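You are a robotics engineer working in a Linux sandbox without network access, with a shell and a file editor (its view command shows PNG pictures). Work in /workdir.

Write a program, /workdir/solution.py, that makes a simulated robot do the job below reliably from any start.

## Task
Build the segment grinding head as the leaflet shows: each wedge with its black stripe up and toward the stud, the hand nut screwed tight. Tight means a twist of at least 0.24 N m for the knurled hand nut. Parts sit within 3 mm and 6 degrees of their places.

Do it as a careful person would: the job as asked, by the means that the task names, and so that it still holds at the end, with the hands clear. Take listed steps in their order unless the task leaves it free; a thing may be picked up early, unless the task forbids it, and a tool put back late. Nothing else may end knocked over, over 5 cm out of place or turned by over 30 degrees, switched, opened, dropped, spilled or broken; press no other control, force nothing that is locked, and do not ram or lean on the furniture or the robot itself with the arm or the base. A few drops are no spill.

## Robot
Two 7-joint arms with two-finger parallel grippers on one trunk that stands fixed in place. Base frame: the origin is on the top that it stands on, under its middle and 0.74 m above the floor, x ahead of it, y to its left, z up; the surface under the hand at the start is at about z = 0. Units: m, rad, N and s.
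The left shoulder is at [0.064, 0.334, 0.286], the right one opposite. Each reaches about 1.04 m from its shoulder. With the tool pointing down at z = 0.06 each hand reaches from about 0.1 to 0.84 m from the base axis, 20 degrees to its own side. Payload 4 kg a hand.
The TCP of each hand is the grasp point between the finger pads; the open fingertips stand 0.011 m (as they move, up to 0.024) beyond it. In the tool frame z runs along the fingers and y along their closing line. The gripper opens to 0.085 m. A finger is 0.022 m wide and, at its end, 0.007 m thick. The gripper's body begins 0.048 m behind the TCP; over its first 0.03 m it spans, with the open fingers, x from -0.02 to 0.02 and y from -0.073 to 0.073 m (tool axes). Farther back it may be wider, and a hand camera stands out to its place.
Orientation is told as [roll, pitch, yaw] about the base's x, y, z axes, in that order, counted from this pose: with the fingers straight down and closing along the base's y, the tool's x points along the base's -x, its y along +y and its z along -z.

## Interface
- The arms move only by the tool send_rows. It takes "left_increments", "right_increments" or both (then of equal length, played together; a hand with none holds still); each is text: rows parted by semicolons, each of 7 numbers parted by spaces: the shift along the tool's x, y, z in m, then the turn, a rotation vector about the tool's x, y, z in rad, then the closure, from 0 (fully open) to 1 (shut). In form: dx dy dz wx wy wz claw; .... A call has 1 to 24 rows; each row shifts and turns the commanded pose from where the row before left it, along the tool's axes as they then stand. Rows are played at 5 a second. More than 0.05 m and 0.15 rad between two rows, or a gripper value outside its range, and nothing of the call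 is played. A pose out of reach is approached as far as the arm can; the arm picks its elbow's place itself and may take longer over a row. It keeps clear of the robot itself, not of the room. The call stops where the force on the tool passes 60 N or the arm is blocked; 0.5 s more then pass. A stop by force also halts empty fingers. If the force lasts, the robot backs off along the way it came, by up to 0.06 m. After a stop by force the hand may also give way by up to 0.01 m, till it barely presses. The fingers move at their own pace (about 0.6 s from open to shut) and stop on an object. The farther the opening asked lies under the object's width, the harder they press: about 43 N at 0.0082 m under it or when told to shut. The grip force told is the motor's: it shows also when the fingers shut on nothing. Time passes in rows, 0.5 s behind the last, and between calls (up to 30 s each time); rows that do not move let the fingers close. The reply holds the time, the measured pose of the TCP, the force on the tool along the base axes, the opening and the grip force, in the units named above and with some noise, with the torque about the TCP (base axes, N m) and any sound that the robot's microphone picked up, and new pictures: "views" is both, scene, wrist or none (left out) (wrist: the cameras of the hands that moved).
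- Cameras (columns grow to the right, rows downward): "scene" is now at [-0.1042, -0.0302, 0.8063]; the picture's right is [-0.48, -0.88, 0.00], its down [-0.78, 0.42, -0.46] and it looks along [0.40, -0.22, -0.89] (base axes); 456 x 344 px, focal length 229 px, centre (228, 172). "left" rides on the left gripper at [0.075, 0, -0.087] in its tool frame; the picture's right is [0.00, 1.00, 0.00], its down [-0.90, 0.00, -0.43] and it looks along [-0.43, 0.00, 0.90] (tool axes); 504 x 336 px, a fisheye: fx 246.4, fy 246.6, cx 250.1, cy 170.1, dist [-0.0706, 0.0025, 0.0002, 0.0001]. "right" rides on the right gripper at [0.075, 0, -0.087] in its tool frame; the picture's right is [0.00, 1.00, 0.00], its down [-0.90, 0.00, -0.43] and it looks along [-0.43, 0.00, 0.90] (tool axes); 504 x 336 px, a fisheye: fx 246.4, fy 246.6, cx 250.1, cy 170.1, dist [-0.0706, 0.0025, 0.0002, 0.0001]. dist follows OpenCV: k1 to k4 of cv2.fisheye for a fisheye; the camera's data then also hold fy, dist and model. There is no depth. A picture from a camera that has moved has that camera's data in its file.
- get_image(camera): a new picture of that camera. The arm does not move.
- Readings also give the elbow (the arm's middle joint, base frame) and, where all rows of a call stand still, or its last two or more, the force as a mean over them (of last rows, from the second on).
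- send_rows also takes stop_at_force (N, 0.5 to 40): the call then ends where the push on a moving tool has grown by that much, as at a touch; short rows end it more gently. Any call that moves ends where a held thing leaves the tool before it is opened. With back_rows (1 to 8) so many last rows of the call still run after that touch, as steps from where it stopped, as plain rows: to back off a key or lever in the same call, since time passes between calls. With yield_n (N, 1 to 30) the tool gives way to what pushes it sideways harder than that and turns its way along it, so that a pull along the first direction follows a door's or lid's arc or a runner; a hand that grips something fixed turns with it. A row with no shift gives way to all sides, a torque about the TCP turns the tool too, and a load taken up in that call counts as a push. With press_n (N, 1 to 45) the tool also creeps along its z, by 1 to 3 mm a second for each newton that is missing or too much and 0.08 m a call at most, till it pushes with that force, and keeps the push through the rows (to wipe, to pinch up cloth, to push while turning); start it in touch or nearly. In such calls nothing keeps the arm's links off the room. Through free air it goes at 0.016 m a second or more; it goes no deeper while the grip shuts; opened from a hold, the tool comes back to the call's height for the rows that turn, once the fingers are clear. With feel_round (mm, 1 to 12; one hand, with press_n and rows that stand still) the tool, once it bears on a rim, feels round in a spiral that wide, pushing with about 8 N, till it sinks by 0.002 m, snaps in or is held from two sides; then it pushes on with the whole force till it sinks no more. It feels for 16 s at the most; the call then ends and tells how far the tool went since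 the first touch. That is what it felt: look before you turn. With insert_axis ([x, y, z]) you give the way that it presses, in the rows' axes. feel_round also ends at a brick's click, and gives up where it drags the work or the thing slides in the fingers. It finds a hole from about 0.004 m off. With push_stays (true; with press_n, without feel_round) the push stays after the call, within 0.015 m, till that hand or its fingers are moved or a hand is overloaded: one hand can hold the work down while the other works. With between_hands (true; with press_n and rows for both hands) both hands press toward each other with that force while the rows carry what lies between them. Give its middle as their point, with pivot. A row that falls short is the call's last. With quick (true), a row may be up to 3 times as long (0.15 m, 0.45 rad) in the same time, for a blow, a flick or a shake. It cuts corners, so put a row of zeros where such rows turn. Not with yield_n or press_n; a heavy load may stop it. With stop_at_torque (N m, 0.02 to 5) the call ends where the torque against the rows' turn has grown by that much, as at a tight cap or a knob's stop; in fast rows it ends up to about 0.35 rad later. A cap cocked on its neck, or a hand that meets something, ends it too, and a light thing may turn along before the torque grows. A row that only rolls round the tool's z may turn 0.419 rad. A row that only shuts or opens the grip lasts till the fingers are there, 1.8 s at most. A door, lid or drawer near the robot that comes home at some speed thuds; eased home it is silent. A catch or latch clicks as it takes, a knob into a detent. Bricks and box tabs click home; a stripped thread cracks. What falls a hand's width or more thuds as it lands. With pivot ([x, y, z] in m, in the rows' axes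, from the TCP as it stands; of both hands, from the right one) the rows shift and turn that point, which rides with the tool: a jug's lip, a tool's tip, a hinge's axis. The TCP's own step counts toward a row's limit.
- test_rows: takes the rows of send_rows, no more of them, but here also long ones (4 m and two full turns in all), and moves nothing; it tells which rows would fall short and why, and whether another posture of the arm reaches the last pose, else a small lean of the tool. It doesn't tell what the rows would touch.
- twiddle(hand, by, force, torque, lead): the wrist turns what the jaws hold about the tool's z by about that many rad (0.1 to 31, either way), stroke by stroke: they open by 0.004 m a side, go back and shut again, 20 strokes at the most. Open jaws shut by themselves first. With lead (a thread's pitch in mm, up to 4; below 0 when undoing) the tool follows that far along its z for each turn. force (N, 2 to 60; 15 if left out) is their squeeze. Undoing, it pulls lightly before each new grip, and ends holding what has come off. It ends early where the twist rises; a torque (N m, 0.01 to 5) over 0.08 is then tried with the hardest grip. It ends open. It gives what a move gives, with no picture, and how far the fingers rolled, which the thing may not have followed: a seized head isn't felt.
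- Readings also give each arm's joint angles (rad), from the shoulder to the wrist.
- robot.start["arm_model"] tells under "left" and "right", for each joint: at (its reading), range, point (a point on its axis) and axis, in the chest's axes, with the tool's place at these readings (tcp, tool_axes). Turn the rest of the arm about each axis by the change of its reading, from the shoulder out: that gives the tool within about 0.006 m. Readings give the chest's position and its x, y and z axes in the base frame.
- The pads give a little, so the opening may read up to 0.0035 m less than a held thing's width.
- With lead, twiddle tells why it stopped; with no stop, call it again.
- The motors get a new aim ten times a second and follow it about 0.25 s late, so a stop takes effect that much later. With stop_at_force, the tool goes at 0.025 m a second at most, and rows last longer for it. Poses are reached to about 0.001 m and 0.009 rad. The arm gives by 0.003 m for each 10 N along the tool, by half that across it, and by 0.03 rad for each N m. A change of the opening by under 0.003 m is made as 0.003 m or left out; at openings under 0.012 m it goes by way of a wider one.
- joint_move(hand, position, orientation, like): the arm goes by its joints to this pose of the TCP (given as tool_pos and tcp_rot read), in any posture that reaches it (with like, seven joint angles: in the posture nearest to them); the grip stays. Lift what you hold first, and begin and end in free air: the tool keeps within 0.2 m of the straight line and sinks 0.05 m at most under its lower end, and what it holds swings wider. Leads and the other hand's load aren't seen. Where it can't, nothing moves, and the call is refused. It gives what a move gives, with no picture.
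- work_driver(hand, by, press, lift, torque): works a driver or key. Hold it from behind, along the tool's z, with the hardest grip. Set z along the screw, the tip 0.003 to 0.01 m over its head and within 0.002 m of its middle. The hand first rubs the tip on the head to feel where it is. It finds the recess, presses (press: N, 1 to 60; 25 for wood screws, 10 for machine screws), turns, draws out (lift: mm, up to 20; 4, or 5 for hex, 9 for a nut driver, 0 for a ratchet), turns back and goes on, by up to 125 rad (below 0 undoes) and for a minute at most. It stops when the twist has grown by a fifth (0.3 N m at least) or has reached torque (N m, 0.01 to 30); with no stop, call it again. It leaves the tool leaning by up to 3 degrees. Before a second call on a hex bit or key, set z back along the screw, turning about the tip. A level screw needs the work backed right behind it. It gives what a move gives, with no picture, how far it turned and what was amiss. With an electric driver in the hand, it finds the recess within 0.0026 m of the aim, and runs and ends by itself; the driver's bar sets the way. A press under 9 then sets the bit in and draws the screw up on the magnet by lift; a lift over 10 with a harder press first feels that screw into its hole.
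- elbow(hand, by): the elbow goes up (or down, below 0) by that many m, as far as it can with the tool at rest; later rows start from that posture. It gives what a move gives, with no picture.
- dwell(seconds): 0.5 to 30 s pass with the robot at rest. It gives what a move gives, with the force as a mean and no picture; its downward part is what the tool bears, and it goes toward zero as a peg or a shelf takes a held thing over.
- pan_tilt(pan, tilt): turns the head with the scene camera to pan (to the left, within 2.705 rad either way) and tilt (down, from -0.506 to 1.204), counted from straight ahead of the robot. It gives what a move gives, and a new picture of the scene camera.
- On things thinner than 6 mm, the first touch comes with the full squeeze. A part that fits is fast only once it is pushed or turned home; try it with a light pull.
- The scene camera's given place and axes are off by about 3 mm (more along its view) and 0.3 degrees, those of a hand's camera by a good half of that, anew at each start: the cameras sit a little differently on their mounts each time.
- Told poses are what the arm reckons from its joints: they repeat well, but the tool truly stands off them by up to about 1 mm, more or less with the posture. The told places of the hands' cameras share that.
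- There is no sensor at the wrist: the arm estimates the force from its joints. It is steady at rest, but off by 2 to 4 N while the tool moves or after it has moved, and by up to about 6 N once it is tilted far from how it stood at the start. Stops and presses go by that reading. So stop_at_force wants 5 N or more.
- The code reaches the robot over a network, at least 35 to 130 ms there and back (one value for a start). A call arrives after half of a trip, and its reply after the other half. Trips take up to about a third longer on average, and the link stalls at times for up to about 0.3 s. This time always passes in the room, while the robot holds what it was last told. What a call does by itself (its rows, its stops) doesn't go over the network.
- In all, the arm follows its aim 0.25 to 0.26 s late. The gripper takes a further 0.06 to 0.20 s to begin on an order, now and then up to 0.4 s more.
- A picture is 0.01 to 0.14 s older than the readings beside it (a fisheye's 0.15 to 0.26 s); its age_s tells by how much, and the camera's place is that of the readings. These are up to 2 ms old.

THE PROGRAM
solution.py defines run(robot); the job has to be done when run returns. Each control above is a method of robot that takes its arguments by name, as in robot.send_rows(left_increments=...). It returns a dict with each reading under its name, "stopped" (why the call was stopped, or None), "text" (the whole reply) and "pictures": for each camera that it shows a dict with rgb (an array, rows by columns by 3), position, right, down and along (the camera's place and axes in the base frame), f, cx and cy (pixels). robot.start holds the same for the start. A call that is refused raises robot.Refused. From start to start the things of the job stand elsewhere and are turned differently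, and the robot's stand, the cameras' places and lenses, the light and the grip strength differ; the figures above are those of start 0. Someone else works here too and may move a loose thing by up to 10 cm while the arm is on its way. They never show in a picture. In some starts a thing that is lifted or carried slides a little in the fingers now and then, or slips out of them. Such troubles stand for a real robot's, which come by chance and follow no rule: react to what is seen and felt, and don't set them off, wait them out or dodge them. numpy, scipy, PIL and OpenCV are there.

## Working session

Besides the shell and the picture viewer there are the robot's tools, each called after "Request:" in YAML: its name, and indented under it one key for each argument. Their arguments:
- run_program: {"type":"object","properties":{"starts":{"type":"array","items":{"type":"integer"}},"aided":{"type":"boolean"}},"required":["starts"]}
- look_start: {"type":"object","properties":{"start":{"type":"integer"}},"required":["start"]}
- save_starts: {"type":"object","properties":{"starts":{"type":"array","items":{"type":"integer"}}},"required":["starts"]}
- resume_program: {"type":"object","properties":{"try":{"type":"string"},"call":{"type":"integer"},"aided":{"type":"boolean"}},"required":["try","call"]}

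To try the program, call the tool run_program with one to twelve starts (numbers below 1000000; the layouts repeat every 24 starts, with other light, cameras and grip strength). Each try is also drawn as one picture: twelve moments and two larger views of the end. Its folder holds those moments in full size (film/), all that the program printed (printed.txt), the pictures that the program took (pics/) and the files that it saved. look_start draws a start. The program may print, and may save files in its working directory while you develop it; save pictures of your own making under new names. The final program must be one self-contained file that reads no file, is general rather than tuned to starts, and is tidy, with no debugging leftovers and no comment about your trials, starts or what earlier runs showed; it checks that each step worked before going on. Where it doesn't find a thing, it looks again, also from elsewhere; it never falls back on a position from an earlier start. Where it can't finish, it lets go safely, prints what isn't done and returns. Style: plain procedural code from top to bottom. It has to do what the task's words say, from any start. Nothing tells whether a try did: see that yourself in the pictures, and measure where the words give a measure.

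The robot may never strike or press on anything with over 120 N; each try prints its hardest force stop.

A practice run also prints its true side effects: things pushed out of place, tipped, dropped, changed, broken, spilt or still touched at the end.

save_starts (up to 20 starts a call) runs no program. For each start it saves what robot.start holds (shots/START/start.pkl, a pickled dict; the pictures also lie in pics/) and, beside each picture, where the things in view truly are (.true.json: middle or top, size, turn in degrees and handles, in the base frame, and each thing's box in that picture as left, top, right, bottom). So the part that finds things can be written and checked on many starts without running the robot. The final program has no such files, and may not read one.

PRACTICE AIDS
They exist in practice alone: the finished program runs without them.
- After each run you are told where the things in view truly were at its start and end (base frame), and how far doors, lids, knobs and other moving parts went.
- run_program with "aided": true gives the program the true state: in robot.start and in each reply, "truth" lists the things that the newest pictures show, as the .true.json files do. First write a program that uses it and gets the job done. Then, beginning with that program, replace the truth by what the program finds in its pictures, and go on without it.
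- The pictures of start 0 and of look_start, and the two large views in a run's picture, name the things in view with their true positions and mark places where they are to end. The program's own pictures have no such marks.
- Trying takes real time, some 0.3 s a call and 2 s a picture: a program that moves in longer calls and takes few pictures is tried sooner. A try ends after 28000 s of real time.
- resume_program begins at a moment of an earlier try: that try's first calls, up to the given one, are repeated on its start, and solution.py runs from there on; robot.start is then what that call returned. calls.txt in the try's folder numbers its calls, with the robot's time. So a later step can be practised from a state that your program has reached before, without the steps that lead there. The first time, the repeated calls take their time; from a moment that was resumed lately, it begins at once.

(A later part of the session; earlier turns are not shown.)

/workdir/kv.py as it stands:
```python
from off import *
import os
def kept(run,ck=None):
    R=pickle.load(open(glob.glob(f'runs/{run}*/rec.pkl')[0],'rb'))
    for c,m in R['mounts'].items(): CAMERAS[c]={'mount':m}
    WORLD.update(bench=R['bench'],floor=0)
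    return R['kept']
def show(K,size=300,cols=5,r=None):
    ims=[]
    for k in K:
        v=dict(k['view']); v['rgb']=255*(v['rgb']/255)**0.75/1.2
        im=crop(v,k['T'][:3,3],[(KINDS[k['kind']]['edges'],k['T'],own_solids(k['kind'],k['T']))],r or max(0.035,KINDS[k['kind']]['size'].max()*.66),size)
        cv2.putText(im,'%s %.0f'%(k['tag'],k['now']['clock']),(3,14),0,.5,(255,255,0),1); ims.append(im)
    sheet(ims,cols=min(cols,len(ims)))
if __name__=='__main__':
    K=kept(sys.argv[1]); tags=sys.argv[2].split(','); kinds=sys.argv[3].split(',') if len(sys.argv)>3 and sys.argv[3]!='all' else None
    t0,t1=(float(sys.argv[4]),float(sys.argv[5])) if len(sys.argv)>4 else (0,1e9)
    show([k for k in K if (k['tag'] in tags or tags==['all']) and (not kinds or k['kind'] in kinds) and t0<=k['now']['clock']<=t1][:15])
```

```bash
cd /workdir; python t8.py 014_start4 | awk '($1<430||$1>640)&&($1<900||$1>1040)&&($1<1140||$1>1240) || NR%4==0'
```

```text
 110 pin     w10      0.33 0.31 | nominal   1.1   0.1   0.1  0.1 | moved   1.2   0.2   0.4  0.1 | tt  0
 112 pin     w10      0.33 0.36 | nominal   1.3  -0.4   0.3  0.1 | moved   1.4  -0.1   1.8  3.3 | tt  0
 130 pin     w10      0.31 0.31 | nominal   1.2  -0.8  -0.4  0.1 | moved   1.3  -0.6  -1.8  4.9 | tt  0
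 132 pin     w10      0.24 0.29 | nominal   1.3   0.0  -0.4  0.1 | moved   1.5  -0.2  -5.4  5.0 | tt  0
 163 sleeve  w28      0.50 0.50 | nominal   1.3  -0.1  -0.3  0.4 | moved   1.3  -0.1   0.1  0.3 | tt  0
 164 sleeve  w28      0.53 0.54 | nominal   1.4  -0.2   0.1  0.4 | moved   1.5  -0.2  -0.1  0.2 | tt  0
 231 wedge   w30      0.44 0.47 | nominal   1.8   0.5  -0.1  0.2 | moved   3.9   1.5   3.8  0.5 | tt  0
 233 wedge   w30      0.58 0.61 | nominal   1.9  -0.5  -0.3  0.0 | moved   2.1  -0.6   0.3  0.3 | tt  0
 255 wedge   w30 SLID 0.27 0.68 | nominal   1.2  -0.3  -3.4 -0.5 | moved   1.6   0.3   0.3  0.6 | tt  0
 257 wedge   w30 SLID 0.38 0.63 | nominal   0.8   0.3  -3.3 -0.6 | moved   1.2   0.9  -0.4  0.8 | tt  0
 269 wedge   w30 SLID 0.47 0.74 | nominal   0.7  -0.2  -2.9  0.3 | moved   0.8   0.4  -0.1  1.3 | tt  0
 296 wedge   w30      0.58 0.70 | nominal  -0.1   0.4  -0.2  0.0 | moved   0.3  -0.1  -0.7  1.6 | tt 15
 298 wedge   w30      0.59 0.67 | nominal   0.5   0.0  -0.2  0.1 | moved   0.9  -0.3  -0.1  1.6 | tt 15
 346 wedge   w30 SLID 0.22 0.36 | nominal   0.1  -0.1  -1.6  0.1 | moved  -0.2  -0.4   0.5  1.1 | tt 45
 348 wedge   w30 SLID 0.31 0.54 | nominal   0.1   0.0  -1.1  0.2 | moved   1.0   0.3   0.1  2.6 | tt 45
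 374 wedge   w30 SLID 0.45 0.61 | nominal  -0.0   1.4   0.8  0.1 | moved  -0.2   0.5   0.7  2.5 | tt 45
 376 wedge   w30 SLID 0.44 0.59 | nominal   0.1   0.3   0.2  0.1 | moved  -0.2  -0.5   0.3  2.6 | tt 45
 398 wedge   w40 SLID 0.43 0.64 | nominal   1.4  -0.0   0.1 -0.2 | moved   1.4  -1.3   2.3 -0.2 | tt  0
 401 wedge   w40 SLID 0.44 0.64 | nominal   0.6  -1.0  -0.0 -0.1 | moved   0.6  -2.2   2.2 -0.1 | tt  0
 425 wedge   w14      0.45 0.50 | nominal   0.3  -0.2  -0.1 -2.9 | moved  -0.2  -0.5   1.3 -0.8 | tt 30
 427 wedge   w14      0.48 0.50 | nominal  -0.1   0.3  -0.5 -2.8 | moved   0.2   1.1   0.2 -0.6 | tt 30
 480 wedge   w14      0.34 0.40 | nominal  -1.2  -2.4   2.6 -12.9 | moved   1.0   1.0   0.5 -2.1 | tt 30
 532 wedge   w14      0.32 0.37 | nominal  -2.9  -3.4   3.4 -18.7 | moved  -2.2  -2.4   0.9 -15.6 | tt 30
 570 wedge   w14      0.37 0.43 | nominal  -4.2  -6.4   4.1 -26.8 | moved  -3.8  -5.7   5.7 -24.7 | tt 30
 610 wedge   w14      0.29 0.34 | nominal  -6.3   0.3   4.7 -26.6 | moved  -5.0   0.2   2.7 -23.2 | tt 30
 646 wedge   w30      0.58 0.65 | nominal  -0.1   0.5  -0.3  0.1 | moved   1.1  -0.4   1.0  1.3 | tt  0
 648 wedge   w30 SLID 0.58 0.69 | nominal   0.6  -0.0  -0.3  0.1 | moved   1.7  -0.8   1.0  0.4 | tt  0
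 679 disc    w38 SLID 0.15 0.51 | nominal   1.1  -0.4  -2.9  0.2 | moved   1.1  -0.1   0.1  0.1 | tt  0
 681 disc    w38 SLID 0.20 0.52 | nominal   0.9   0.8  -2.8  0.2 | moved   0.6   0.8  -0.1  0.2 | tt  0
 699 disc    w38 SLID 0.19 0.52 | nominal   1.0   0.3  -2.7  0.2 | moved   0.9   0.5  -0.1  0.2 | tt  0
 733 segment w18      0.26 0.30 | nominal   1.2  -0.0  -0.2 -0.8 | moved   1.3   0.0  -0.8 -0.6 | tt  0
 735 segment w18      0.38 0.42 | nominal   1.4  -0.0   0.1 -0.9 | moved   1.3  -1.0   2.5  1.2 | tt  0
 756 segment w50      0.25 0.32 | nominal   0.3   0.1   0.4  0.3 | moved   0.6   0.2   0.1  0.5 | tt 14
 758 segment w50      0.35 0.40 | nominal   0.4   0.0  -0.0  0.3 | moved   0.1  -0.5  -1.3  1.4 | tt 14
 777 segment w18      0.39 0.40 | nominal   0.6  -0.0   0.2  0.1 | moved   0.6  -0.2   0.2  0.0 | tt 15
 778 segment w18      0.38 0.45 | nominal   0.0  -0.5   0.3  0.1 | moved   0.2  -0.6  -0.7  0.2 | tt 15
 801 segment w18 SLID 0.23 0.34 | nominal   0.8  -0.1  -4.8 -2.8 | moved  -2.8   6.3  -4.4 10.4 | tt 30
 803 segment w18      0.27 0.32 | nominal   0.7  -0.1  -5.1 -2.7 | moved  -0.8   2.3  -2.0  2.2 | tt 30
 809 segment w18      0.30 0.33 | nominal   1.2   0.1  -5.5 -1.8 | moved  -0.4   3.5  -0.8  4.7 | tt 30
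 832 segment w18      0.34 0.37 | nominal   2.0  -2.8  -5.2 -5.6 | moved   1.5  -2.0  -4.3 -4.5 | tt 30
 855 segment w18      0.35 0.35 | nominal   2.3  -4.4  -4.0 -8.8 | moved   2.5  -4.4  -4.1 -8.8 | tt 30
 882 segment w18      0.38 0.42 | nominal   3.4  -5.2  -3.5 -9.8 | moved   2.5  -3.5  -0.1 -6.3 | tt 30
 884 segment w18      0.38 0.43 | nominal   3.2  -5.3  -3.3 -9.9 | moved   2.8  -4.5   0.2 -8.3 | tt 30
 891 segment w18      0.37 0.34 | nominal   3.0  -5.5  -3.1 -9.9 | moved   2.2  -3.8  -3.0 -6.6 | tt 30
 914 segment w18      0.34 0.33 | nominal   3.5  -4.9  -2.8 -10.9 | moved   3.6  -4.9  -2.4 -10.9 | tt 30
 973 segment w18      0.38 0.46 | nominal   3.6  -3.6  -1.6 -8.6 | moved   1.0   1.5   1.8  1.2 | tt 30
1049 segment w18 SLID 0.32 0.50 | nominal   5.8   1.3  -0.2 -10.0 | moved   2.9   1.6   0.4 -4.7 | tt 30
1052 segment w18      0.50 0.57 | nominal   6.0   1.3  -0.4 -10.0 | moved   3.1   1.5   0.2 -4.8 | tt 30
1085 segment w18      0.32 0.34 | nominal   0.5  -0.6   0.5 -0.8 | moved   0.4  -0.7   0.2 -0.8 | tt 15
1087 segment w18      0.35 0.36 | nominal   1.1  -0.8   0.4 -0.8 | moved   1.1  -0.9   0.0 -0.8 | tt 15
1110 segment w50 SLID 0.19 0.45 | nominal   0.9  -0.7  -4.0  0.4 | moved  -0.4  -0.1  -1.1  0.6 | tt  0
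1112 segment w50 SLID 0.21 0.54 | nominal   0.7   0.3  -3.7  0.2 | moved  -0.4   0.9  -1.1  0.1 | tt  0
1122 segment w50 SLID 0.23 0.53 | nominal   0.5   0.1  -3.6  0.2 | moved  -0.6   0.5  -1.0  0.3 | tt  0
1132 segment w50 SLID 0.29 0.54 | nominal   0.8   0.3  -3.5  0.1 | moved   0.0   0.8  -1.5  0.7 | tt  0
1154 segment w50 SLID 0.36 0.45 | nominal   0.2   0.8  -3.6  0.2 | moved  -0.6   1.0  -2.0  1.4 | tt  0
1186 segment w50 SLID 0.33 0.53 | nominal  -0.1   0.9  -3.9  0.1 | moved  -0.8   1.1  -2.1  1.1 | tt  0
1219 segment w50 SLID 0.37 0.59 | nominal   0.3   0.3  -3.4  0.4 | moved   0.2   0.3  -1.1  0.2 | tt  1
1242 segment w50 SLID 0.30 0.55 | nominal  -0.2   0.8  -5.8  0.5 | moved  -0.3   0.6  -0.6  0.8 | tt  1
1245 segment w50 SLID 0.27 0.44 | nominal   0.4   0.3 -12.7  0.2 | moved   0.0   0.8  -2.1  1.2 | tt  1
1271 segment w18      0.36 0.39 | nominal   0.9   0.7   0.4  0.1 | moved   1.2   0.5   0.8  0.3 | tt  0
1273 segment w18      0.43 0.45 | nominal   1.3   0.1  -0.5  0.1 | moved   1.1  -0.9  -1.2  0.5 | tt  0
1324 segment w18      0.28 0.34 | nominal   0.7   0.5   0.1  0.2 | moved   1.2   0.6   0.6  0.5 | tt 30
1326 segment w18 SLID 0.19 0.33 | nominal   1.3   1.5  -5.8 -1.8 | moved   2.2   0.8  -0.1 -0.0 | tt 30
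1332 segment w18 SLID 0.18 0.29 | nominal   1.4   2.1  -5.3 -2.5 | moved   3.5  -1.1  -5.3  4.0 | tt 30
1342 segment w18      0.24 0.30 | nominal   1.3   0.9  -5.4 -0.5 | moved   3.8  -3.2  -6.3  8.2 | tt 29
1352 segment w18      0.27 0.29 | nominal   2.1   0.6  -5.7 -0.8 | moved   4.2  -3.0  -5.3  6.7 | tt 30
1364 segment w18      0.27 0.32 | nominal   1.9   0.7  -5.4 -0.9 | moved   3.2  -1.6  -4.9  3.9 | tt 30
1366 segment w18      0.28 0.30 | nominal   2.5   0.8  -5.5 -0.9 | moved   5.1  -3.6  -6.4  8.5 | tt 30
1375 segment w18      0.27 0.28 | nominal   1.8   0.1  -5.8 -0.6 | moved   4.3  -4.2  -6.2  6.2 | tt 30
1385 segment w18 SLID 0.27 0.37 | nominal   2.0   1.2  -5.5 -0.6 | moved   3.5  -1.8  -2.5  5.5 | tt 30
1395 segment w18 SLID 0.27 0.36 | nominal   2.0   0.7  -5.5 -0.9 | moved   3.9  -2.5  -2.3  5.8 | tt 30
1406 segment w18 SLID 0.29 0.40 | nominal   2.3   0.4  -5.5 -0.7 | moved   2.7  -0.4  -1.5  0.9 | tt 30
1408 segment w18      0.28 0.30 | nominal   2.1   0.2  -5.6 -0.7 | moved   4.1  -3.4  -5.5  6.8 | tt 30
1418 segment w18      0.25 0.33 | nominal   1.5   0.1  -6.1 -0.5 | moved   3.1  -2.4  -6.4  4.5 | tt 30
1428 segment w18      0.28 0.33 | nominal   1.7   0.1  -5.8 -0.9 | moved   4.3  -4.6  -5.1 10.9 | tt 30
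1438 segment w18      0.23 0.30 | nominal   2.2   0.4  -6.0 -0.8 | moved   4.8  -4.1  -6.9  8.5 | tt 30
1452 segment w18 SLID 0.26 0.35 | nominal   1.0  -0.9  -5.8  0.2 | moved   0.2  -1.1  -1.2  1.2 | tt 30
1454 segment w18      0.33 0.32 | nominal   1.4  -1.3  -5.7 -0.7 | moved  -0.1  -2.6  -5.1  2.6 | tt 30
1484 segment w18      0.27 0.32 | nominal   1.3   0.4   0.5 -0.6 | moved   2.0  -0.2  -3.3 -0.3 | tt  0
1486 segment w18      0.33 0.34 | nominal   0.8   0.3  -0.4 -0.6 | moved   0.9   0.4  -0.4 -0.6 | tt  0
1532 nut     w36      0.10 0.14 | nominal   0.0   0.0   0.0 | moved  -0.6  -0.1  -0.7 | tt  0
1534 nut     w36      0.06 0.06 | nominal   0.0   0.0   0.0 | moved  -1.9  -0.0  -1.2 | tt  0
```

```bash
cd /workdir; ls; wc -l src/*.py; cat build.sh; cat src/a_base.py src/b_move.py
```

```text
__pycache__
build.sh
ck
col.py
dev.py
dims.py
fithead.py
geo.py
jf.py
kv.py
layouts.txt
lib.py
main.py
off.py
pics
runs
shots
solution.py
src
st.py
start0
sub.py
t1.py
t2.py
t3.py
t4.py
t5.py
t6.py
t7.py
t8.py
tr.py
view
vw.py
  284 src/a_base.py
  277 src/b_move.py
  168 src/c_see.py
  283 src/d_shape.py
  280 src/e_find.py
  117 src/f_plan.py
  406 src/g_job.py
 1815 total
#!/bin/bash
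cd /workdir; cat src/[a-z]_*.py > main.py
"""Builds the segment grinding head: pins, sleeve, wedges, clamp disc, segments, hand nut.

Poses are 4 x 4 matrices in the base frame. The bench frame has its origin under the head's
stud, x toward the leaflet and y to the left. Lengths are in metres, angles in radians.
"""
import cv2
import numpy as np
from scipy import ndimage
from scipy.spatial import ConvexHull, cKDTree
from scipy.spatial.transform import Rotation

HANDS = ("left", "right")
OPEN = 0.085
DOWN = np.diag([-1.0, 1.0, -1.0])
UP = np.array([0.0, 0.0, 1.0])
LENS = np.array([0.075, 0.0, -0.087])

HEAD_TOP, HEAD_RADIUS = 0.056, 0.093
SLOT_OUTER, SLOT_MIDDLE, SLOT_INNER = 0.0813, 0.0627, 0.0479
SEGMENT_SLOT, WEDGE_SLOT = 0.0255, 0.0156
HOLE_PITCH, HOLE_RADIUS = 0.032, 0.0052
STUD_TOP, STUD_RADIUS = 0.108, 0.006
WEDGE_HALF, WEDGE_SLOPE = 0.0079, np.radians(7)
PLATE, BOSS = 0.009, 0.019
POCKET_FLOOR, WEDGE_PITCH, WEDGE_TOP, PIN_TOP = 0.0355, 0.054, 0.070, 0.085

LINK = {}     # the robot and its newest readings
ARMS = {}     # per hand: kinematics, commanded pose, asked opening, held part
CAMERAS = {}  # per camera: white balance, mount correction, rays
WORLD = {}    # bench frame, racks, parts, kept pictures


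# ---------------------------------------------------------------- geometry

def turn(axis, angle):
    """Rotation matrices about a coordinate axis (0, 1 or 2)."""
    angle = np.asarray(angle, float)
    i, j = (axis + 1) % 3, (axis + 2) % 3
    R = np.zeros(angle.shape + (3, 3))
    R[..., axis, axis] = 1
    R[..., i, i] = R[..., j, j] = np.cos(angle)
    R[..., j, i] = np.sin(angle)
    R[..., i, j] = -np.sin(angle)
    return R


def spin(vector):
    """Rotation matrices of rotation vectors."""
    vector = np.asarray(vector, float)
    return Rotation.from_rotvec(vector.reshape(-1, 3)).as_matrix().reshape(vector.shape + (3,))


def pose(p=(0, 0, 0), R=np.eye(3)):
    p, R = np.asarray(p, float), np.asarray(R, float)
    T = np.zeros(np.broadcast_shapes(p.shape[:-1], R.shape[:-2]) + (4, 4))
    T[..., :3, :3], T[..., :3, 3], T[..., 3, 3] = R, p, 1
    return T


def inverse(T):
    R = np.swapaxes(T[..., :3, :3], -1, -2)
    return pose(-(R @ T[..., :3, 3:])[..., 0], R)


def carry(T, points):
    return np.asarray(points) @ np.swapaxes(T[..., :3, :3], -1, -2) + T[..., None, :3, 3]


def shifted(T, by):
    return pose(T[..., :3, 3] + by, T[..., :3, :3])


def difference(A, B):
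    """Distance and angle between two poses."""
    cosine = ((A[..., :3, :3] * B[..., :3, :3]).sum((-1, -2)) - 1) / 2
    return norm(A[..., :3, 3] - B[..., :3, 3]), np.arccos(np.clip(cosine, -1, 1))


def norm(v):
    return np.sqrt((np.asarray(v) ** 2).sum(-1))


def wrap(angle):
    return (angle + np.pi) % (2 * np.pi) - np.pi


def lean_of(axis):
    """Rotation vector of the shortest turn from straight up to an axis."""
    side = np.cross(UP, axis) + [1e-12, 0, 0]
    return side / (norm(side) + 1e-30) * np.arctan2(norm(side), axis[2])


def grid(*axes):
    return np.stack(np.meshgrid(*axes, indexing="ij"), -1).reshape(-1, len(axes)).astype(float)


def box(T, size):
    return T, np.array(size) / 2, 0.0


def cylinder(T, radius, height):
    return T, np.array([0, 0, height / 2]), radius


def rod(a, b, radius):
    """A cylinder round the line from a to b that also covers both ends."""
    length = norm(b - a)
    return cylinder(pose((a + b) / 2, spin(lean_of((b - a) / length))), radius, length + 1.7 * radius)


def distance(solid, points):
    """Signed distance of points from a box or a cylinder."""
    T, half, radius = solid
    d = np.abs((points - T[:3, 3]) @ T[:3, :3]) - half
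    flat = np.hypot(np.maximum(d[..., 0], 0), np.maximum(d[..., 1], 0)) - radius
    flat += np.minimum(np.maximum(d[..., 0], d[..., 1]), 0)
    return np.hypot(np.maximum(flat, 0), np.maximum(d[..., 2], 0)) + np.minimum(np.maximum(flat, d[..., 2]), 0)


def ray_range(solid, origin, rays):
    """How far each ray runs to a solid; inf where it misses."""
    T, half, radius = solid
    o, d = (origin - T[:3, 3]) @ T[:3, :3], rays @ T[:3, :3] + 1e-9
    a, b = (-half - o) / d, (half - o) / d
    near, far = np.minimum(a, b), np.maximum(a, b)
    if radius:
        square = d[..., 0] ** 2 + d[..., 1] ** 2
        middle = -(d[..., :2] @ o[:2]) / square
        root = middle ** 2 - (o[:2] @ o[:2] - radius ** 2) / square
        chord = np.sign(root) * np.sqrt(np.abs(root))
        near[..., :2], far[..., :2] = (middle - chord)[..., None], (middle + chord)[..., None]
    near, far = near.max(-1), far.min(-1)
    return np.where((near < far) & (near > 0), near, np.inf)


def clearance(centres, radii, solids):
    """Least gap between each set of balls and the solids, counted up to 0.05."""
    gap = np.full(centres.shape[:-1], 0.05)
    radii = np.broadcast_to(radii, gap.shape)
    for solid in solids:
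        T, half, radius = solid
        extent = np.abs(T[:3, :3]) @ (half + [radius, radius, 0]) + 0.05 + radii.max(initial=0)
        near = np.abs(centres[..., 2] - T[2, 3]) < extent[2]
        near &= np.abs(centres[..., 1] - T[1, 3]) < extent[1]
        near &= np.abs(centres[..., 0] - T[0, 3]) < extent[0]
        gap[near] = np.minimum(gap[near], distance(solid, centres[near]) - radii[near])
    return gap.min(-1)


# ---------------------------------------------------------------- the robot's body

def read_arm(hand, start):
    """Takes the arm's joints back to zero, where its axes are z, y, z, y, z, y, z."""
    model = start["arm_model"][hand]
    points, axes = np.array(model["point"] + [model["tcp"]]), np.array(model["axis"])
    for i, angle in enumerate(model["at"]):
        R = spin(-axes[i] / norm(axes[i]) * angle)
        points[i + 1:] = (points[i + 1:] - points[i]) @ R.T + points[i]
        axes[i + 1:] = axes[i + 1:] @ R.T
    points += start["chest position"]
    ARMS[hand] = {"points": points, "signs": np.sign(axes.sum(1)), "limits": np.array(model["range"]),
                  "shoulder": np.array([*points[0, :2], points[1, 2]]),
                  "aim": tool(hand), "opening": OPEN, "part": None}


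def tool(hand):
    R = Rotation.from_euler("xyz", LINK["now"][hand + "_tcp_rot"]).as_matrix() @ DOWN
    return pose(LINK["now"][hand + "_tool_pos"], R)


def joints(hand):
    return np.array(LINK["now"][hand + "_joint angles"])


def width(hand):
    return LINK["now"][hand + "_gripper_width"]


def other(hand):
    return HANDS[hand == "left"]


def forward(hand, q):
    """The joints' places and the tool's pose."""
    arm = ARMS[hand]
    q = q * arm["signs"]
    R, places = np.eye(3), [np.broadcast_to(arm["points"][0], q.shape[:-1] + (3,))]
    for i, link in enumerate(np.diff(arm["points"], axis=0)):
        R = R @ turn(1 if i % 2 else 2, q[..., i])
        places.append(places[-1] + R @ link)
    return np.stack(places, -2), pose(places[-1], R * [-1, -1, 1])


def zyz(R, flip):
    """Angles about z, y and z that make R; of the two sets, flip (1 or -1) picks one."""
    return (np.arctan2(flip * R[..., 1, 2], flip * R[..., 0, 2]), flip * np.arccos(np.clip(R[..., 2, 2], -1, 1)),
            np.arctan2(flip * R[..., 2, 1], -flip * R[..., 2, 0]))


def toward(direction):
    return turn(2, np.arctan2(direction[..., 1], direction[..., 0])) @ turn(1, np.arccos(direction[..., 2]))


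def backward(hand, T, swivel):
    """Joint angles for tool poses, with the elbow swung out by swivel."""
    arm = ARMS[hand]
    upper, lower, last = np.diff(arm["points"][1::2, 2])
    wrist = T[..., :3, 3] - last * T[..., :3, 2] - arm["shoulder"]
    for _ in range(2):
        reach = norm(wrist)
        bend = np.arccos(np.clip((reach ** 2 - upper ** 2 - lower ** 2) / (2 * upper * lower), -1, 1))
        lift = np.arctan2(lower * np.sin(bend), upper + lower * np.cos(bend))
        A = toward(wrist / reach[..., None]) @ turn(2, swivel) @ turn(1, -lift)
        B = np.swapaxes(A @ turn(1, bend), -1, -2) @ (T[..., :3, :3] * [-1, -1, 1])
        angles = *zyz(A, np.where(A[..., 2, 0] < 0, 1, -1)), bend, *zyz(B, np.where(B[..., 0, 2] > 0, 1, -1))
        q = np.stack(np.broadcast_arrays(*angles), -1) * arm["signs"]
        wrist = wrist + T[..., :3, 3] - forward(hand, q)[1][..., :3, 3]
    return q


def swivel_of(hand, q):
    places = forward(hand, q)[0] - ARMS[hand]["shoulder"]
    elbow = places[3] @ toward(places[5] / norm(places[5]))
    return np.arctan2(-elbow[1], -elbow[0])


def within_limits(hand, q, margin=0.08):
    low, high = ARMS[hand]["limits"].T
    inside = ((q > low + margin * np.array([1, 1, 1, 4, 1, 1, 1])) & (q < high - margin * np.array([1, 1, 1, 0.5, 1, 1, 2])))
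    return inside.all(-1)


def tip_length(opening):
    """How far the fingertips stand beyond the TCP; they swing on an arc."""
    return np.sqrt(0.0571 ** 2 - (opening / 2 - 0.005) ** 2) - 0.0326


def hand_balls(opening):
    """The gripper, its camera and the wrist as balls (x, y, z, radius) in the tool frame."""
    side, tip, shut = opening / 2, tip_length(opening), OPEN - opening
    knuckle = np.array([0.063 - 0.1 * shut, -0.086 + 0.33 * shut])
    heel = np.array([side + 0.024, tip - 0.055])
    finger = [grid([-0.0075, 0, 0.0075], [side + 0.0037], tip - np.arange(0.004, 0.04, 0.0077), [0.004]),
              grid([-0.011, 0.011], [side, side + 0.0075], [tip], [0]),
              grid([-0.008, 0.008], [side + 0.009], [tip - 0.045], [0.009]),
              grid([-0.009, 0.009], [side / 2 + 0.011], [tip / 2 - 0.063], [0.012])]
    finger += [grid([-0.008, 0.008], *(heel + t * (knuckle - heel))[:, None], [0.011]) for t in (0, 0.5, 1)]
    finger += [[[0, 0.016, -0.067, 0.02], [0, 0.028, -0.09, 0.022], [-0.042, 0.008, -0.093, 0.017],
                [-0.042, 0.008, -0.11, 0.017], [0.083, 0.009, -0.098, 0.021], [0.06, 0.022, -0.152, 0.027]]]
    finger = np.vstack(finger)
    body = grid([0], [0], [-0.13, -0.165, -0.2, -0.24, -0.28], [0.047])
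    return np.vstack([finger, finger * [1, -1, 1, 1], [[0.055, 0, -0.112, 0.014]], body])


def arm_solids(hand):
    """The arm as it stands, from the shoulder to the fingertips."""
    places, T = forward(hand, joints(hand))
    return [rod(places[1], places[3], 0.06), rod(places[3], places[5], 0.055), rod(places[5], places[7], 0.045),
            box(T @ pose([0.022, 0, -0.075]), [0.16, 0.15, 0.2])]


def trunk_solids():
    """The parts of the robot that never move: the arms' pedestals and the camera post."""
    solids = [cylinder(pose([0, 0, 0.03]), 0.05, 0.06), box(pose([-0.04, 0, 0.065]), [0.18, 0.066, 0.035]),
              box(pose([-0.065, 0, 0.45], turn(1, -0.15)), [0.06, 0.04, 0.78])]
    for hand in HANDS:
        shoulder = ARMS[hand]["shoulder"]
        solids += [cylinder(pose(shoulder * [1, 1, 0.5]), 0.05, shoulder[2]), cylinder(pose(shoulder), 0.066, 0.11)]
    return solids


def arm_gap(hand, q, solids):
    """Least gap of the arm's links from the solids, and of its hand from its upper arm."""
    places, T = forward(hand, q)
    share = np.linspace(0, 1, 5)[:, None]
    shoulder, elbow, wrist = (places[..., i:i + 1, :] for i in (1, 3, 5))
    links = np.concatenate([(shoulder + share * (elbow - shoulder))[..., 2:, :],
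                            (elbow + share * (wrist - elbow))[..., 1:, :]], -2)
    gap = clearance(links, np.array([0.05, 0.055, 0.07, 0.06, 0.05, 0.05, 0.06]), solids)
    balls = hand_balls(OPEN)
    balls = balls[balls[:, 3] > 0.02]
    centres, upper = carry(T, balls[:, :3]) - shoulder, elbow - shoulder
    along = np.clip((centres * upper).sum(-1) / (upper ** 2).sum(-1), 0, 1)
    return np.minimum(gap, (norm(centres - along[..., None] * upper) - balls[:, 3] - 0.055).min(-1))


# ---------------------------------------------------------------- what stands in the room

def backdrop_solids():
    """The wall, the leaflets and the neighbouring job's things."""
    bench = WORLD["bench"]
    solids = [box(bench @ pose([0.89, 0, 0.5]), [1, 4, 3]),
              box(bench @ pose([0.05, 0.985, 0.025]), [0.4, 1.0, 0.05]),
              box(bench @ pose([0.05, 1.04, 0.06]), [0.4, 0.92, 0.12])]
    for x, y, wide in ((0.182, 0, 0.43), (0.1, 0.85, 0.54)):
        solids.append(box(bench @ pose([x, y, 0], turn(1, 0.57)) @ pose([0.1, 0, 0.155]), [0.2, wide, 0.31]))
    return solids


def head_solids():
    bench = WORLD["bench"]
    return [box(bench @ pose([0, 0, 0.005]), [0.17, 0.17, 0.012]),
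            cylinder(bench @ pose([0, 0, HEAD_TOP / 2]), HEAD_RADIUS, HEAD_TOP),
            cylinder(bench @ pose([0, 0, STUD_TOP / 2]), STUD_RADIUS, STUD_TOP)]


def bench_solids():
    return backdrop_solids() + head_solids()


def forget(part, point):
    """Marks a part as missing; it was last known near the point."""
    part.update(pose=None, place=None, last=point * [1, 1, 0])


def part_solids(leave_out=()):
    lying = [part for part in WORLD["parts"] if part["pose"] is not None and not any(part is p for p in leave_out)]
    return [solid for part in lying for solid in solids_of(part["kind"], part["pose"])]


def obstacles(hand, leave_out=()):
    table = box(pose([0, 0, WORLD["floor"] - 0.5]), [4, 4, 1])
    parked = [] if LINK["busy"] == other(hand) else arm_solids(other(hand))
    return [table] + trunk_solids() + bench_solids() + part_solids(leave_out) + parked


def load_balls(hand):
    """The hand and what it holds, as balls in the tool frame."""
    arm = ARMS[hand]
    balls = hand_balls(OPEN if arm["part"] is None else width(hand))
    if arm["part"] is None:
        return np.vstack([balls, hand_balls(arm["opening"])])
    corners = carry(arm["grip"], KINDS[arm["part"]["kind"]]["skin"])
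    return np.vstack([balls, np.c_[corners, np.full(len(corners), 0.003)]])


def hand_gap(T, balls, solids):
    return clearance(carry(T, balls[:, :3]), balls[:, 3], solids)


# ---------------------------------------------------------------- moving

def note(reply, hand):
    """Keeps a reply's readings. Tells whether the hand got where it was sent."""
    LINK["now"] = reply
    off, turned = difference(ARMS[hand]["aim"], tool(hand))
    arrived = reply["stopped"] is None and off < 0.003 and turned < 0.02
    if reply["stopped"] is not None or "as far as the arm can" in reply["text"]:
        ARMS[hand]["aim"] = tool(hand)
    if ARMS[hand]["part"] is not None and width(hand) < 0.004:
        forget(ARMS[hand]["part"], tool(hand)[:3, 3])
        ARMS[hand]["part"] = None
    return arrived


def rows_for(hand, poses):
    steps = inverse(np.concatenate([ARMS[hand]["aim"][None], poses[:-1]])) @ poses
    rows = np.c_[steps[:, :3, 3], Rotation.from_matrix(steps[:, :3, :3]).as_rotvec(),
                 np.full(len(poses), np.clip(1 - ARMS[hand]["opening"] / OPEN, 0, 1))]
    return {hand + "_increments": "; ".join(" ".join(f"{v:.6f}" for v in row) for row in rows)}


def line(A, B, step=0.04):
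    """Poses on the straight way from A to B, without A."""
    off, turned = difference(A, B)
    count = int(max(off / step, turned / 0.13)) + 1
    share = np.arange(1, count + 1)[:, None] / count
    vector = Rotation.from_matrix(A[:3, :3].T @ B[:3, :3]).as_rotvec()
    return pose(A[:3, 3] + share * (B[:3, 3] - A[:3, 3]), A[:3, :3] @ spin(share * vector))


def in_reach(hand, poses):
    """Asks the robot whether it can follow these poses from where it stands."""
    some = poses[np.unique(np.linspace(0, len(poses) - 1, 24).round().astype(int))]
    try:
        return LINK["robot"].test_rows(**rows_for(hand, some))["text"].startswith("every row is in reach")
    except LINK["robot"].Refused:
        return False


def follow(hand, poses, **options):
    for first in range(0, len(poses), 24):
        rows = rows_for(hand, poses[first:first + 24])
        ARMS[hand]["aim"] = poses[first:first + 24][-1]
        reply = LINK["robot"].send_rows(**rows, **options)
        arrived = note(reply, hand)
        if "left the tool" in (reply["stopped"] or ""):
            note(LINK["robot"].dwell(seconds=1.5), hand)
        if reply["stopped"] is not None or "as far as the arm can" in reply["text"]:
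            return False
    return arrived


def move(hand, T, step=0.04, **options):
    return follow(hand, line(ARMS[hand]["aim"], T, step), **options)


def steer(hand, T, **options):
    """Moves to T, making up for how far the tool now stands off its aim."""
    lag = inverse(tool(hand)) @ ARMS[hand]["aim"]
    off, turned = difference(lag, np.eye(4))
    return move(hand, T @ lag if off < 0.003 and turned < 0.02 else T, **options)


def rest(hand, rows=1, **options):
    follow(hand, np.array([ARMS[hand]["aim"]] * rows), **options)


def set_opening(hand, opening):
    ARMS[hand]["opening"] = opening
    rest(hand)


def swing_joints(hand, T, q):
    angles = Rotation.from_matrix(T[:3, :3] @ DOWN).as_euler("xyz")
    try:
        reply = LINK["robot"].joint_move(hand=hand, position=T[:3, 3].tolist(), orientation=angles.tolist(), like=q.tolist())
    except LINK["robot"].Refused:
        return False
    ARMS[hand]["aim"] = T
    return note(reply, hand)


def polar(hand, T):
    """A tool pose seen from the arm's pedestal: bearing, radius, height, lean (2) and roll."""
    x, y = T[:2, 3] - ARMS[hand]["shoulder"][:2]
    R = turn(2, -np.arctan2(y, x)) @ T[:3, :3] @ DOWN
    lean = lean_of(R[:, 2])
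    rolled = spin(-lean) @ R
    return np.array([np.arctan2(y, x), np.hypot(x, y), T[2, 3], *lean[:2], np.arctan2(rolled[1, 0], rolled[0, 0])])


def from_polar(hand, values):
    bearing, radius, height, lean_x, lean_y, roll = np.moveaxis(values, -1, 0)
    foot = ARMS[hand]["shoulder"]
    p = np.stack([foot[0] + radius * np.cos(bearing), foot[1] + radius * np.sin(bearing), height], -1)
    return pose(p, turn(2, bearing) @ spin(np.stack([lean_x, lean_y, 0 * roll], -1)) @ turn(2, roll) @ DOWN)


def winding(hand, q):
    """How far the wrist is wound up, counted like the roll of polar."""
    q = q * ARMS[hand]["signs"]
    return -(q[..., 4] + q[..., 6])


def path_is_free(gaps):
    """A way may begin and end near things, but has to keep well off them in between."""
    share = np.linspace(0, 1, gaps.shape[-1])
    ends = np.minimum(gaps[..., :1] + 0.1 * share, gaps[..., -1:] + 0.1 * (1 - share)) - 0.002
    return (gaps >= np.minimum(ends, 0.025)).all(-1)


def arcs(hand, T, q):
    """Free ways to a pose that curve round the arm's pedestal, the shortest first."""
    now = joints(hand)
    a, b = polar(hand, ARMS[hand]["aim"]), polar(hand, T)
    wound = winding(hand, q) - winding(hand, now)
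    b[5] = a[5] + wound + wrap(b[5] - a[5] - wound)
    share = np.linspace(0, 1, 41)[:, None]
    swivel = swivel_of(hand, now) + share[:, 0] * (swivel_of(hand, q) - swivel_of(hand, now))
    balls, solids = load_balls(hand), obstacles(hand)
    bulges = grid([0, 0.07, -0.07, 0.15, -0.15], [0, 0.04, 0.09, 0.16, 0.25])
    for out, up in bulges[np.argsort(norm(bulges * [1.5, 1]))]:
        values = a + share * (b - a) + np.sin(np.pi * share) ** 0.7 * [0, out, up, 0, 0, 0]
        poses = from_polar(hand, values)
        angles = backward(hand, poses, swivel)
        bend = angles[3:-3, 3]
        if bend.max() > 2.52 or bend.min() < 0.2 or values[:, 1].min() < 0.05:
            continue
        if path_is_free(hand_gap(poses, balls, solids)) and path_is_free(arm_gap(hand, angles, solids)):
            off, turned = difference(poses[:-1], poses[1:])
            rows = np.r_[0, np.cumsum(np.maximum(off / 0.045, turned / 0.135) + 1e-6)]
            at = np.linspace(0, rows[-1], int(rows[-1]) + 2)[1:]
            yield from_polar(hand, np.stack([np.interp(at, rows, column) for column in values.T], -1))


def joint_way(hand, T, q):
    """Goes to a posture by the joints, straight or by way of one other posture."""
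    now, balls, solids = joints(hand), load_balls(hand), obstacles(hand)
    share = np.linspace(0, 1, 16)[:, None]
    detours = np.random.default_rng(0).normal(size=(150, 7)) * np.linspace(0, 1, 150)[:, None] * [0.7, 0.5, 0.5, 0.7, 0.4, 0.6, 0]
    for detour in detours:
        via = (now + q) / 2 + detour
        angles = np.vstack([now + share * (via - now), via + share[1:] * (q - via)])
        if not within_limits(hand, via, 0):
            continue
        if path_is_free(hand_gap(forward(hand, angles)[1], balls, solids)) and path_is_free(arm_gap(hand, angles, solids)):
            if np.abs(q - now).max() < 1 and not detour.any() or swing_joints(hand, forward(hand, via)[1], via):
                return swing_joints(hand, T, q)
    return False


def travel(hand, T, q):
    """Takes the hand through free air to the pose T, in about the posture q."""
    load = ARMS[hand]["part"]
    for tried, poses in enumerate(arcs(hand, T, q)):
        if in_reach(hand, poses):
            follow(hand, poses)
            break
        if tried == 2:
            break
    if ARMS[hand]["part"] is not load:
        return False
    now = joints(hand)
    off, turned = difference(tool(hand), T)
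    if off < 0.004 and turned < 0.03:
        if abs(swivel_of(hand, now) - swivel_of(hand, q)) < 0.35 and np.abs(now - q)[4:].max() < 0.9:
            return True
    return joint_way(hand, T, q)


SWIVELS = np.array([0, 0.3, -0.3, 0.6, -0.6, 0.95, -0.95])


def posture_for(hand, T, solids):
    """For tool poses in runs (runs x steps): the posture at each run's first pose, and its cost."""
    q = backward(hand, T[:, None], SWIVELS[:, None])
    fine = within_limits(hand, q).all(-1) & (np.abs(q[..., 5]).min(-1) > 0.15)
    fine &= np.abs(q[..., 4:] - q[..., :1, 4:]).max((-1, -2)) < 1.2
    if fine.any():
        fine[fine] = arm_gap(hand, q[fine], solids).min(-1) > 0.008
    strain = np.clip(0.45 - np.abs(q[..., 5]), 0, 1) * 3 + np.clip(q[..., 3] - 2.4, 0, 1) * 6 + np.clip(0.7 - q[..., 3], 0, 1) * 2
    cost = np.where(fine, np.abs(SWIVELS) + strain.max(-1), np.inf)
    best = cost.argmin(1)
    return q[np.arange(len(T)), best, 0], cost.min(1)


def effort(hand, T, q):
    """About how many seconds it takes to get to these poses and postures."""
    off = norm(T[..., :3, 3] - tool(hand)[:3, 3])
    return 4 * off + 1.4 * np.abs(q - joints(hand))[..., 4:].max(-1)


def go_to_best(hand, poses, costs, gap=0.02, limit=np.inf):
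    """Goes to the cheapest of these poses that is free and in reach."""
    balls, solids = load_balls(hand), obstacles(hand)
    order = np.argsort(costs)
    order = order[costs[order] < limit]
    for first in range(0, len(order), 250):
        some = order[first:first + 250]
        some = some[hand_gap(poses[some], balls, solids) > gap]
        if len(some):
            q, strain = posture_for(hand, poses[some, None], solids)
            total = costs[some] + strain + 0.1 * effort(hand, poses[some], q)
            for i in np.argsort(total)[:3]:
                if np.isfinite(total[i]) and travel(hand, poses[some[i]], q[i]):
                    return True
    return False


def park(hand):
    """Takes an arm up and aside, out of the other's way."""
    side = np.sign(ARMS[hand]["shoulder"][1])
    values = grid(side * np.arange(1.3, 3.1, 0.25), [0.33, 0.28], [0.36], [0], [0], np.arange(-3, 3.2, 0.5))
    return go_to_best(hand, from_polar(hand, values), np.abs(side * values[:, 0] - 1.7), gap=0.04)


def take_turn(hand):
    if LINK["busy"] != hand:
        park(other(hand))
        LINK["busy"] = hand
```

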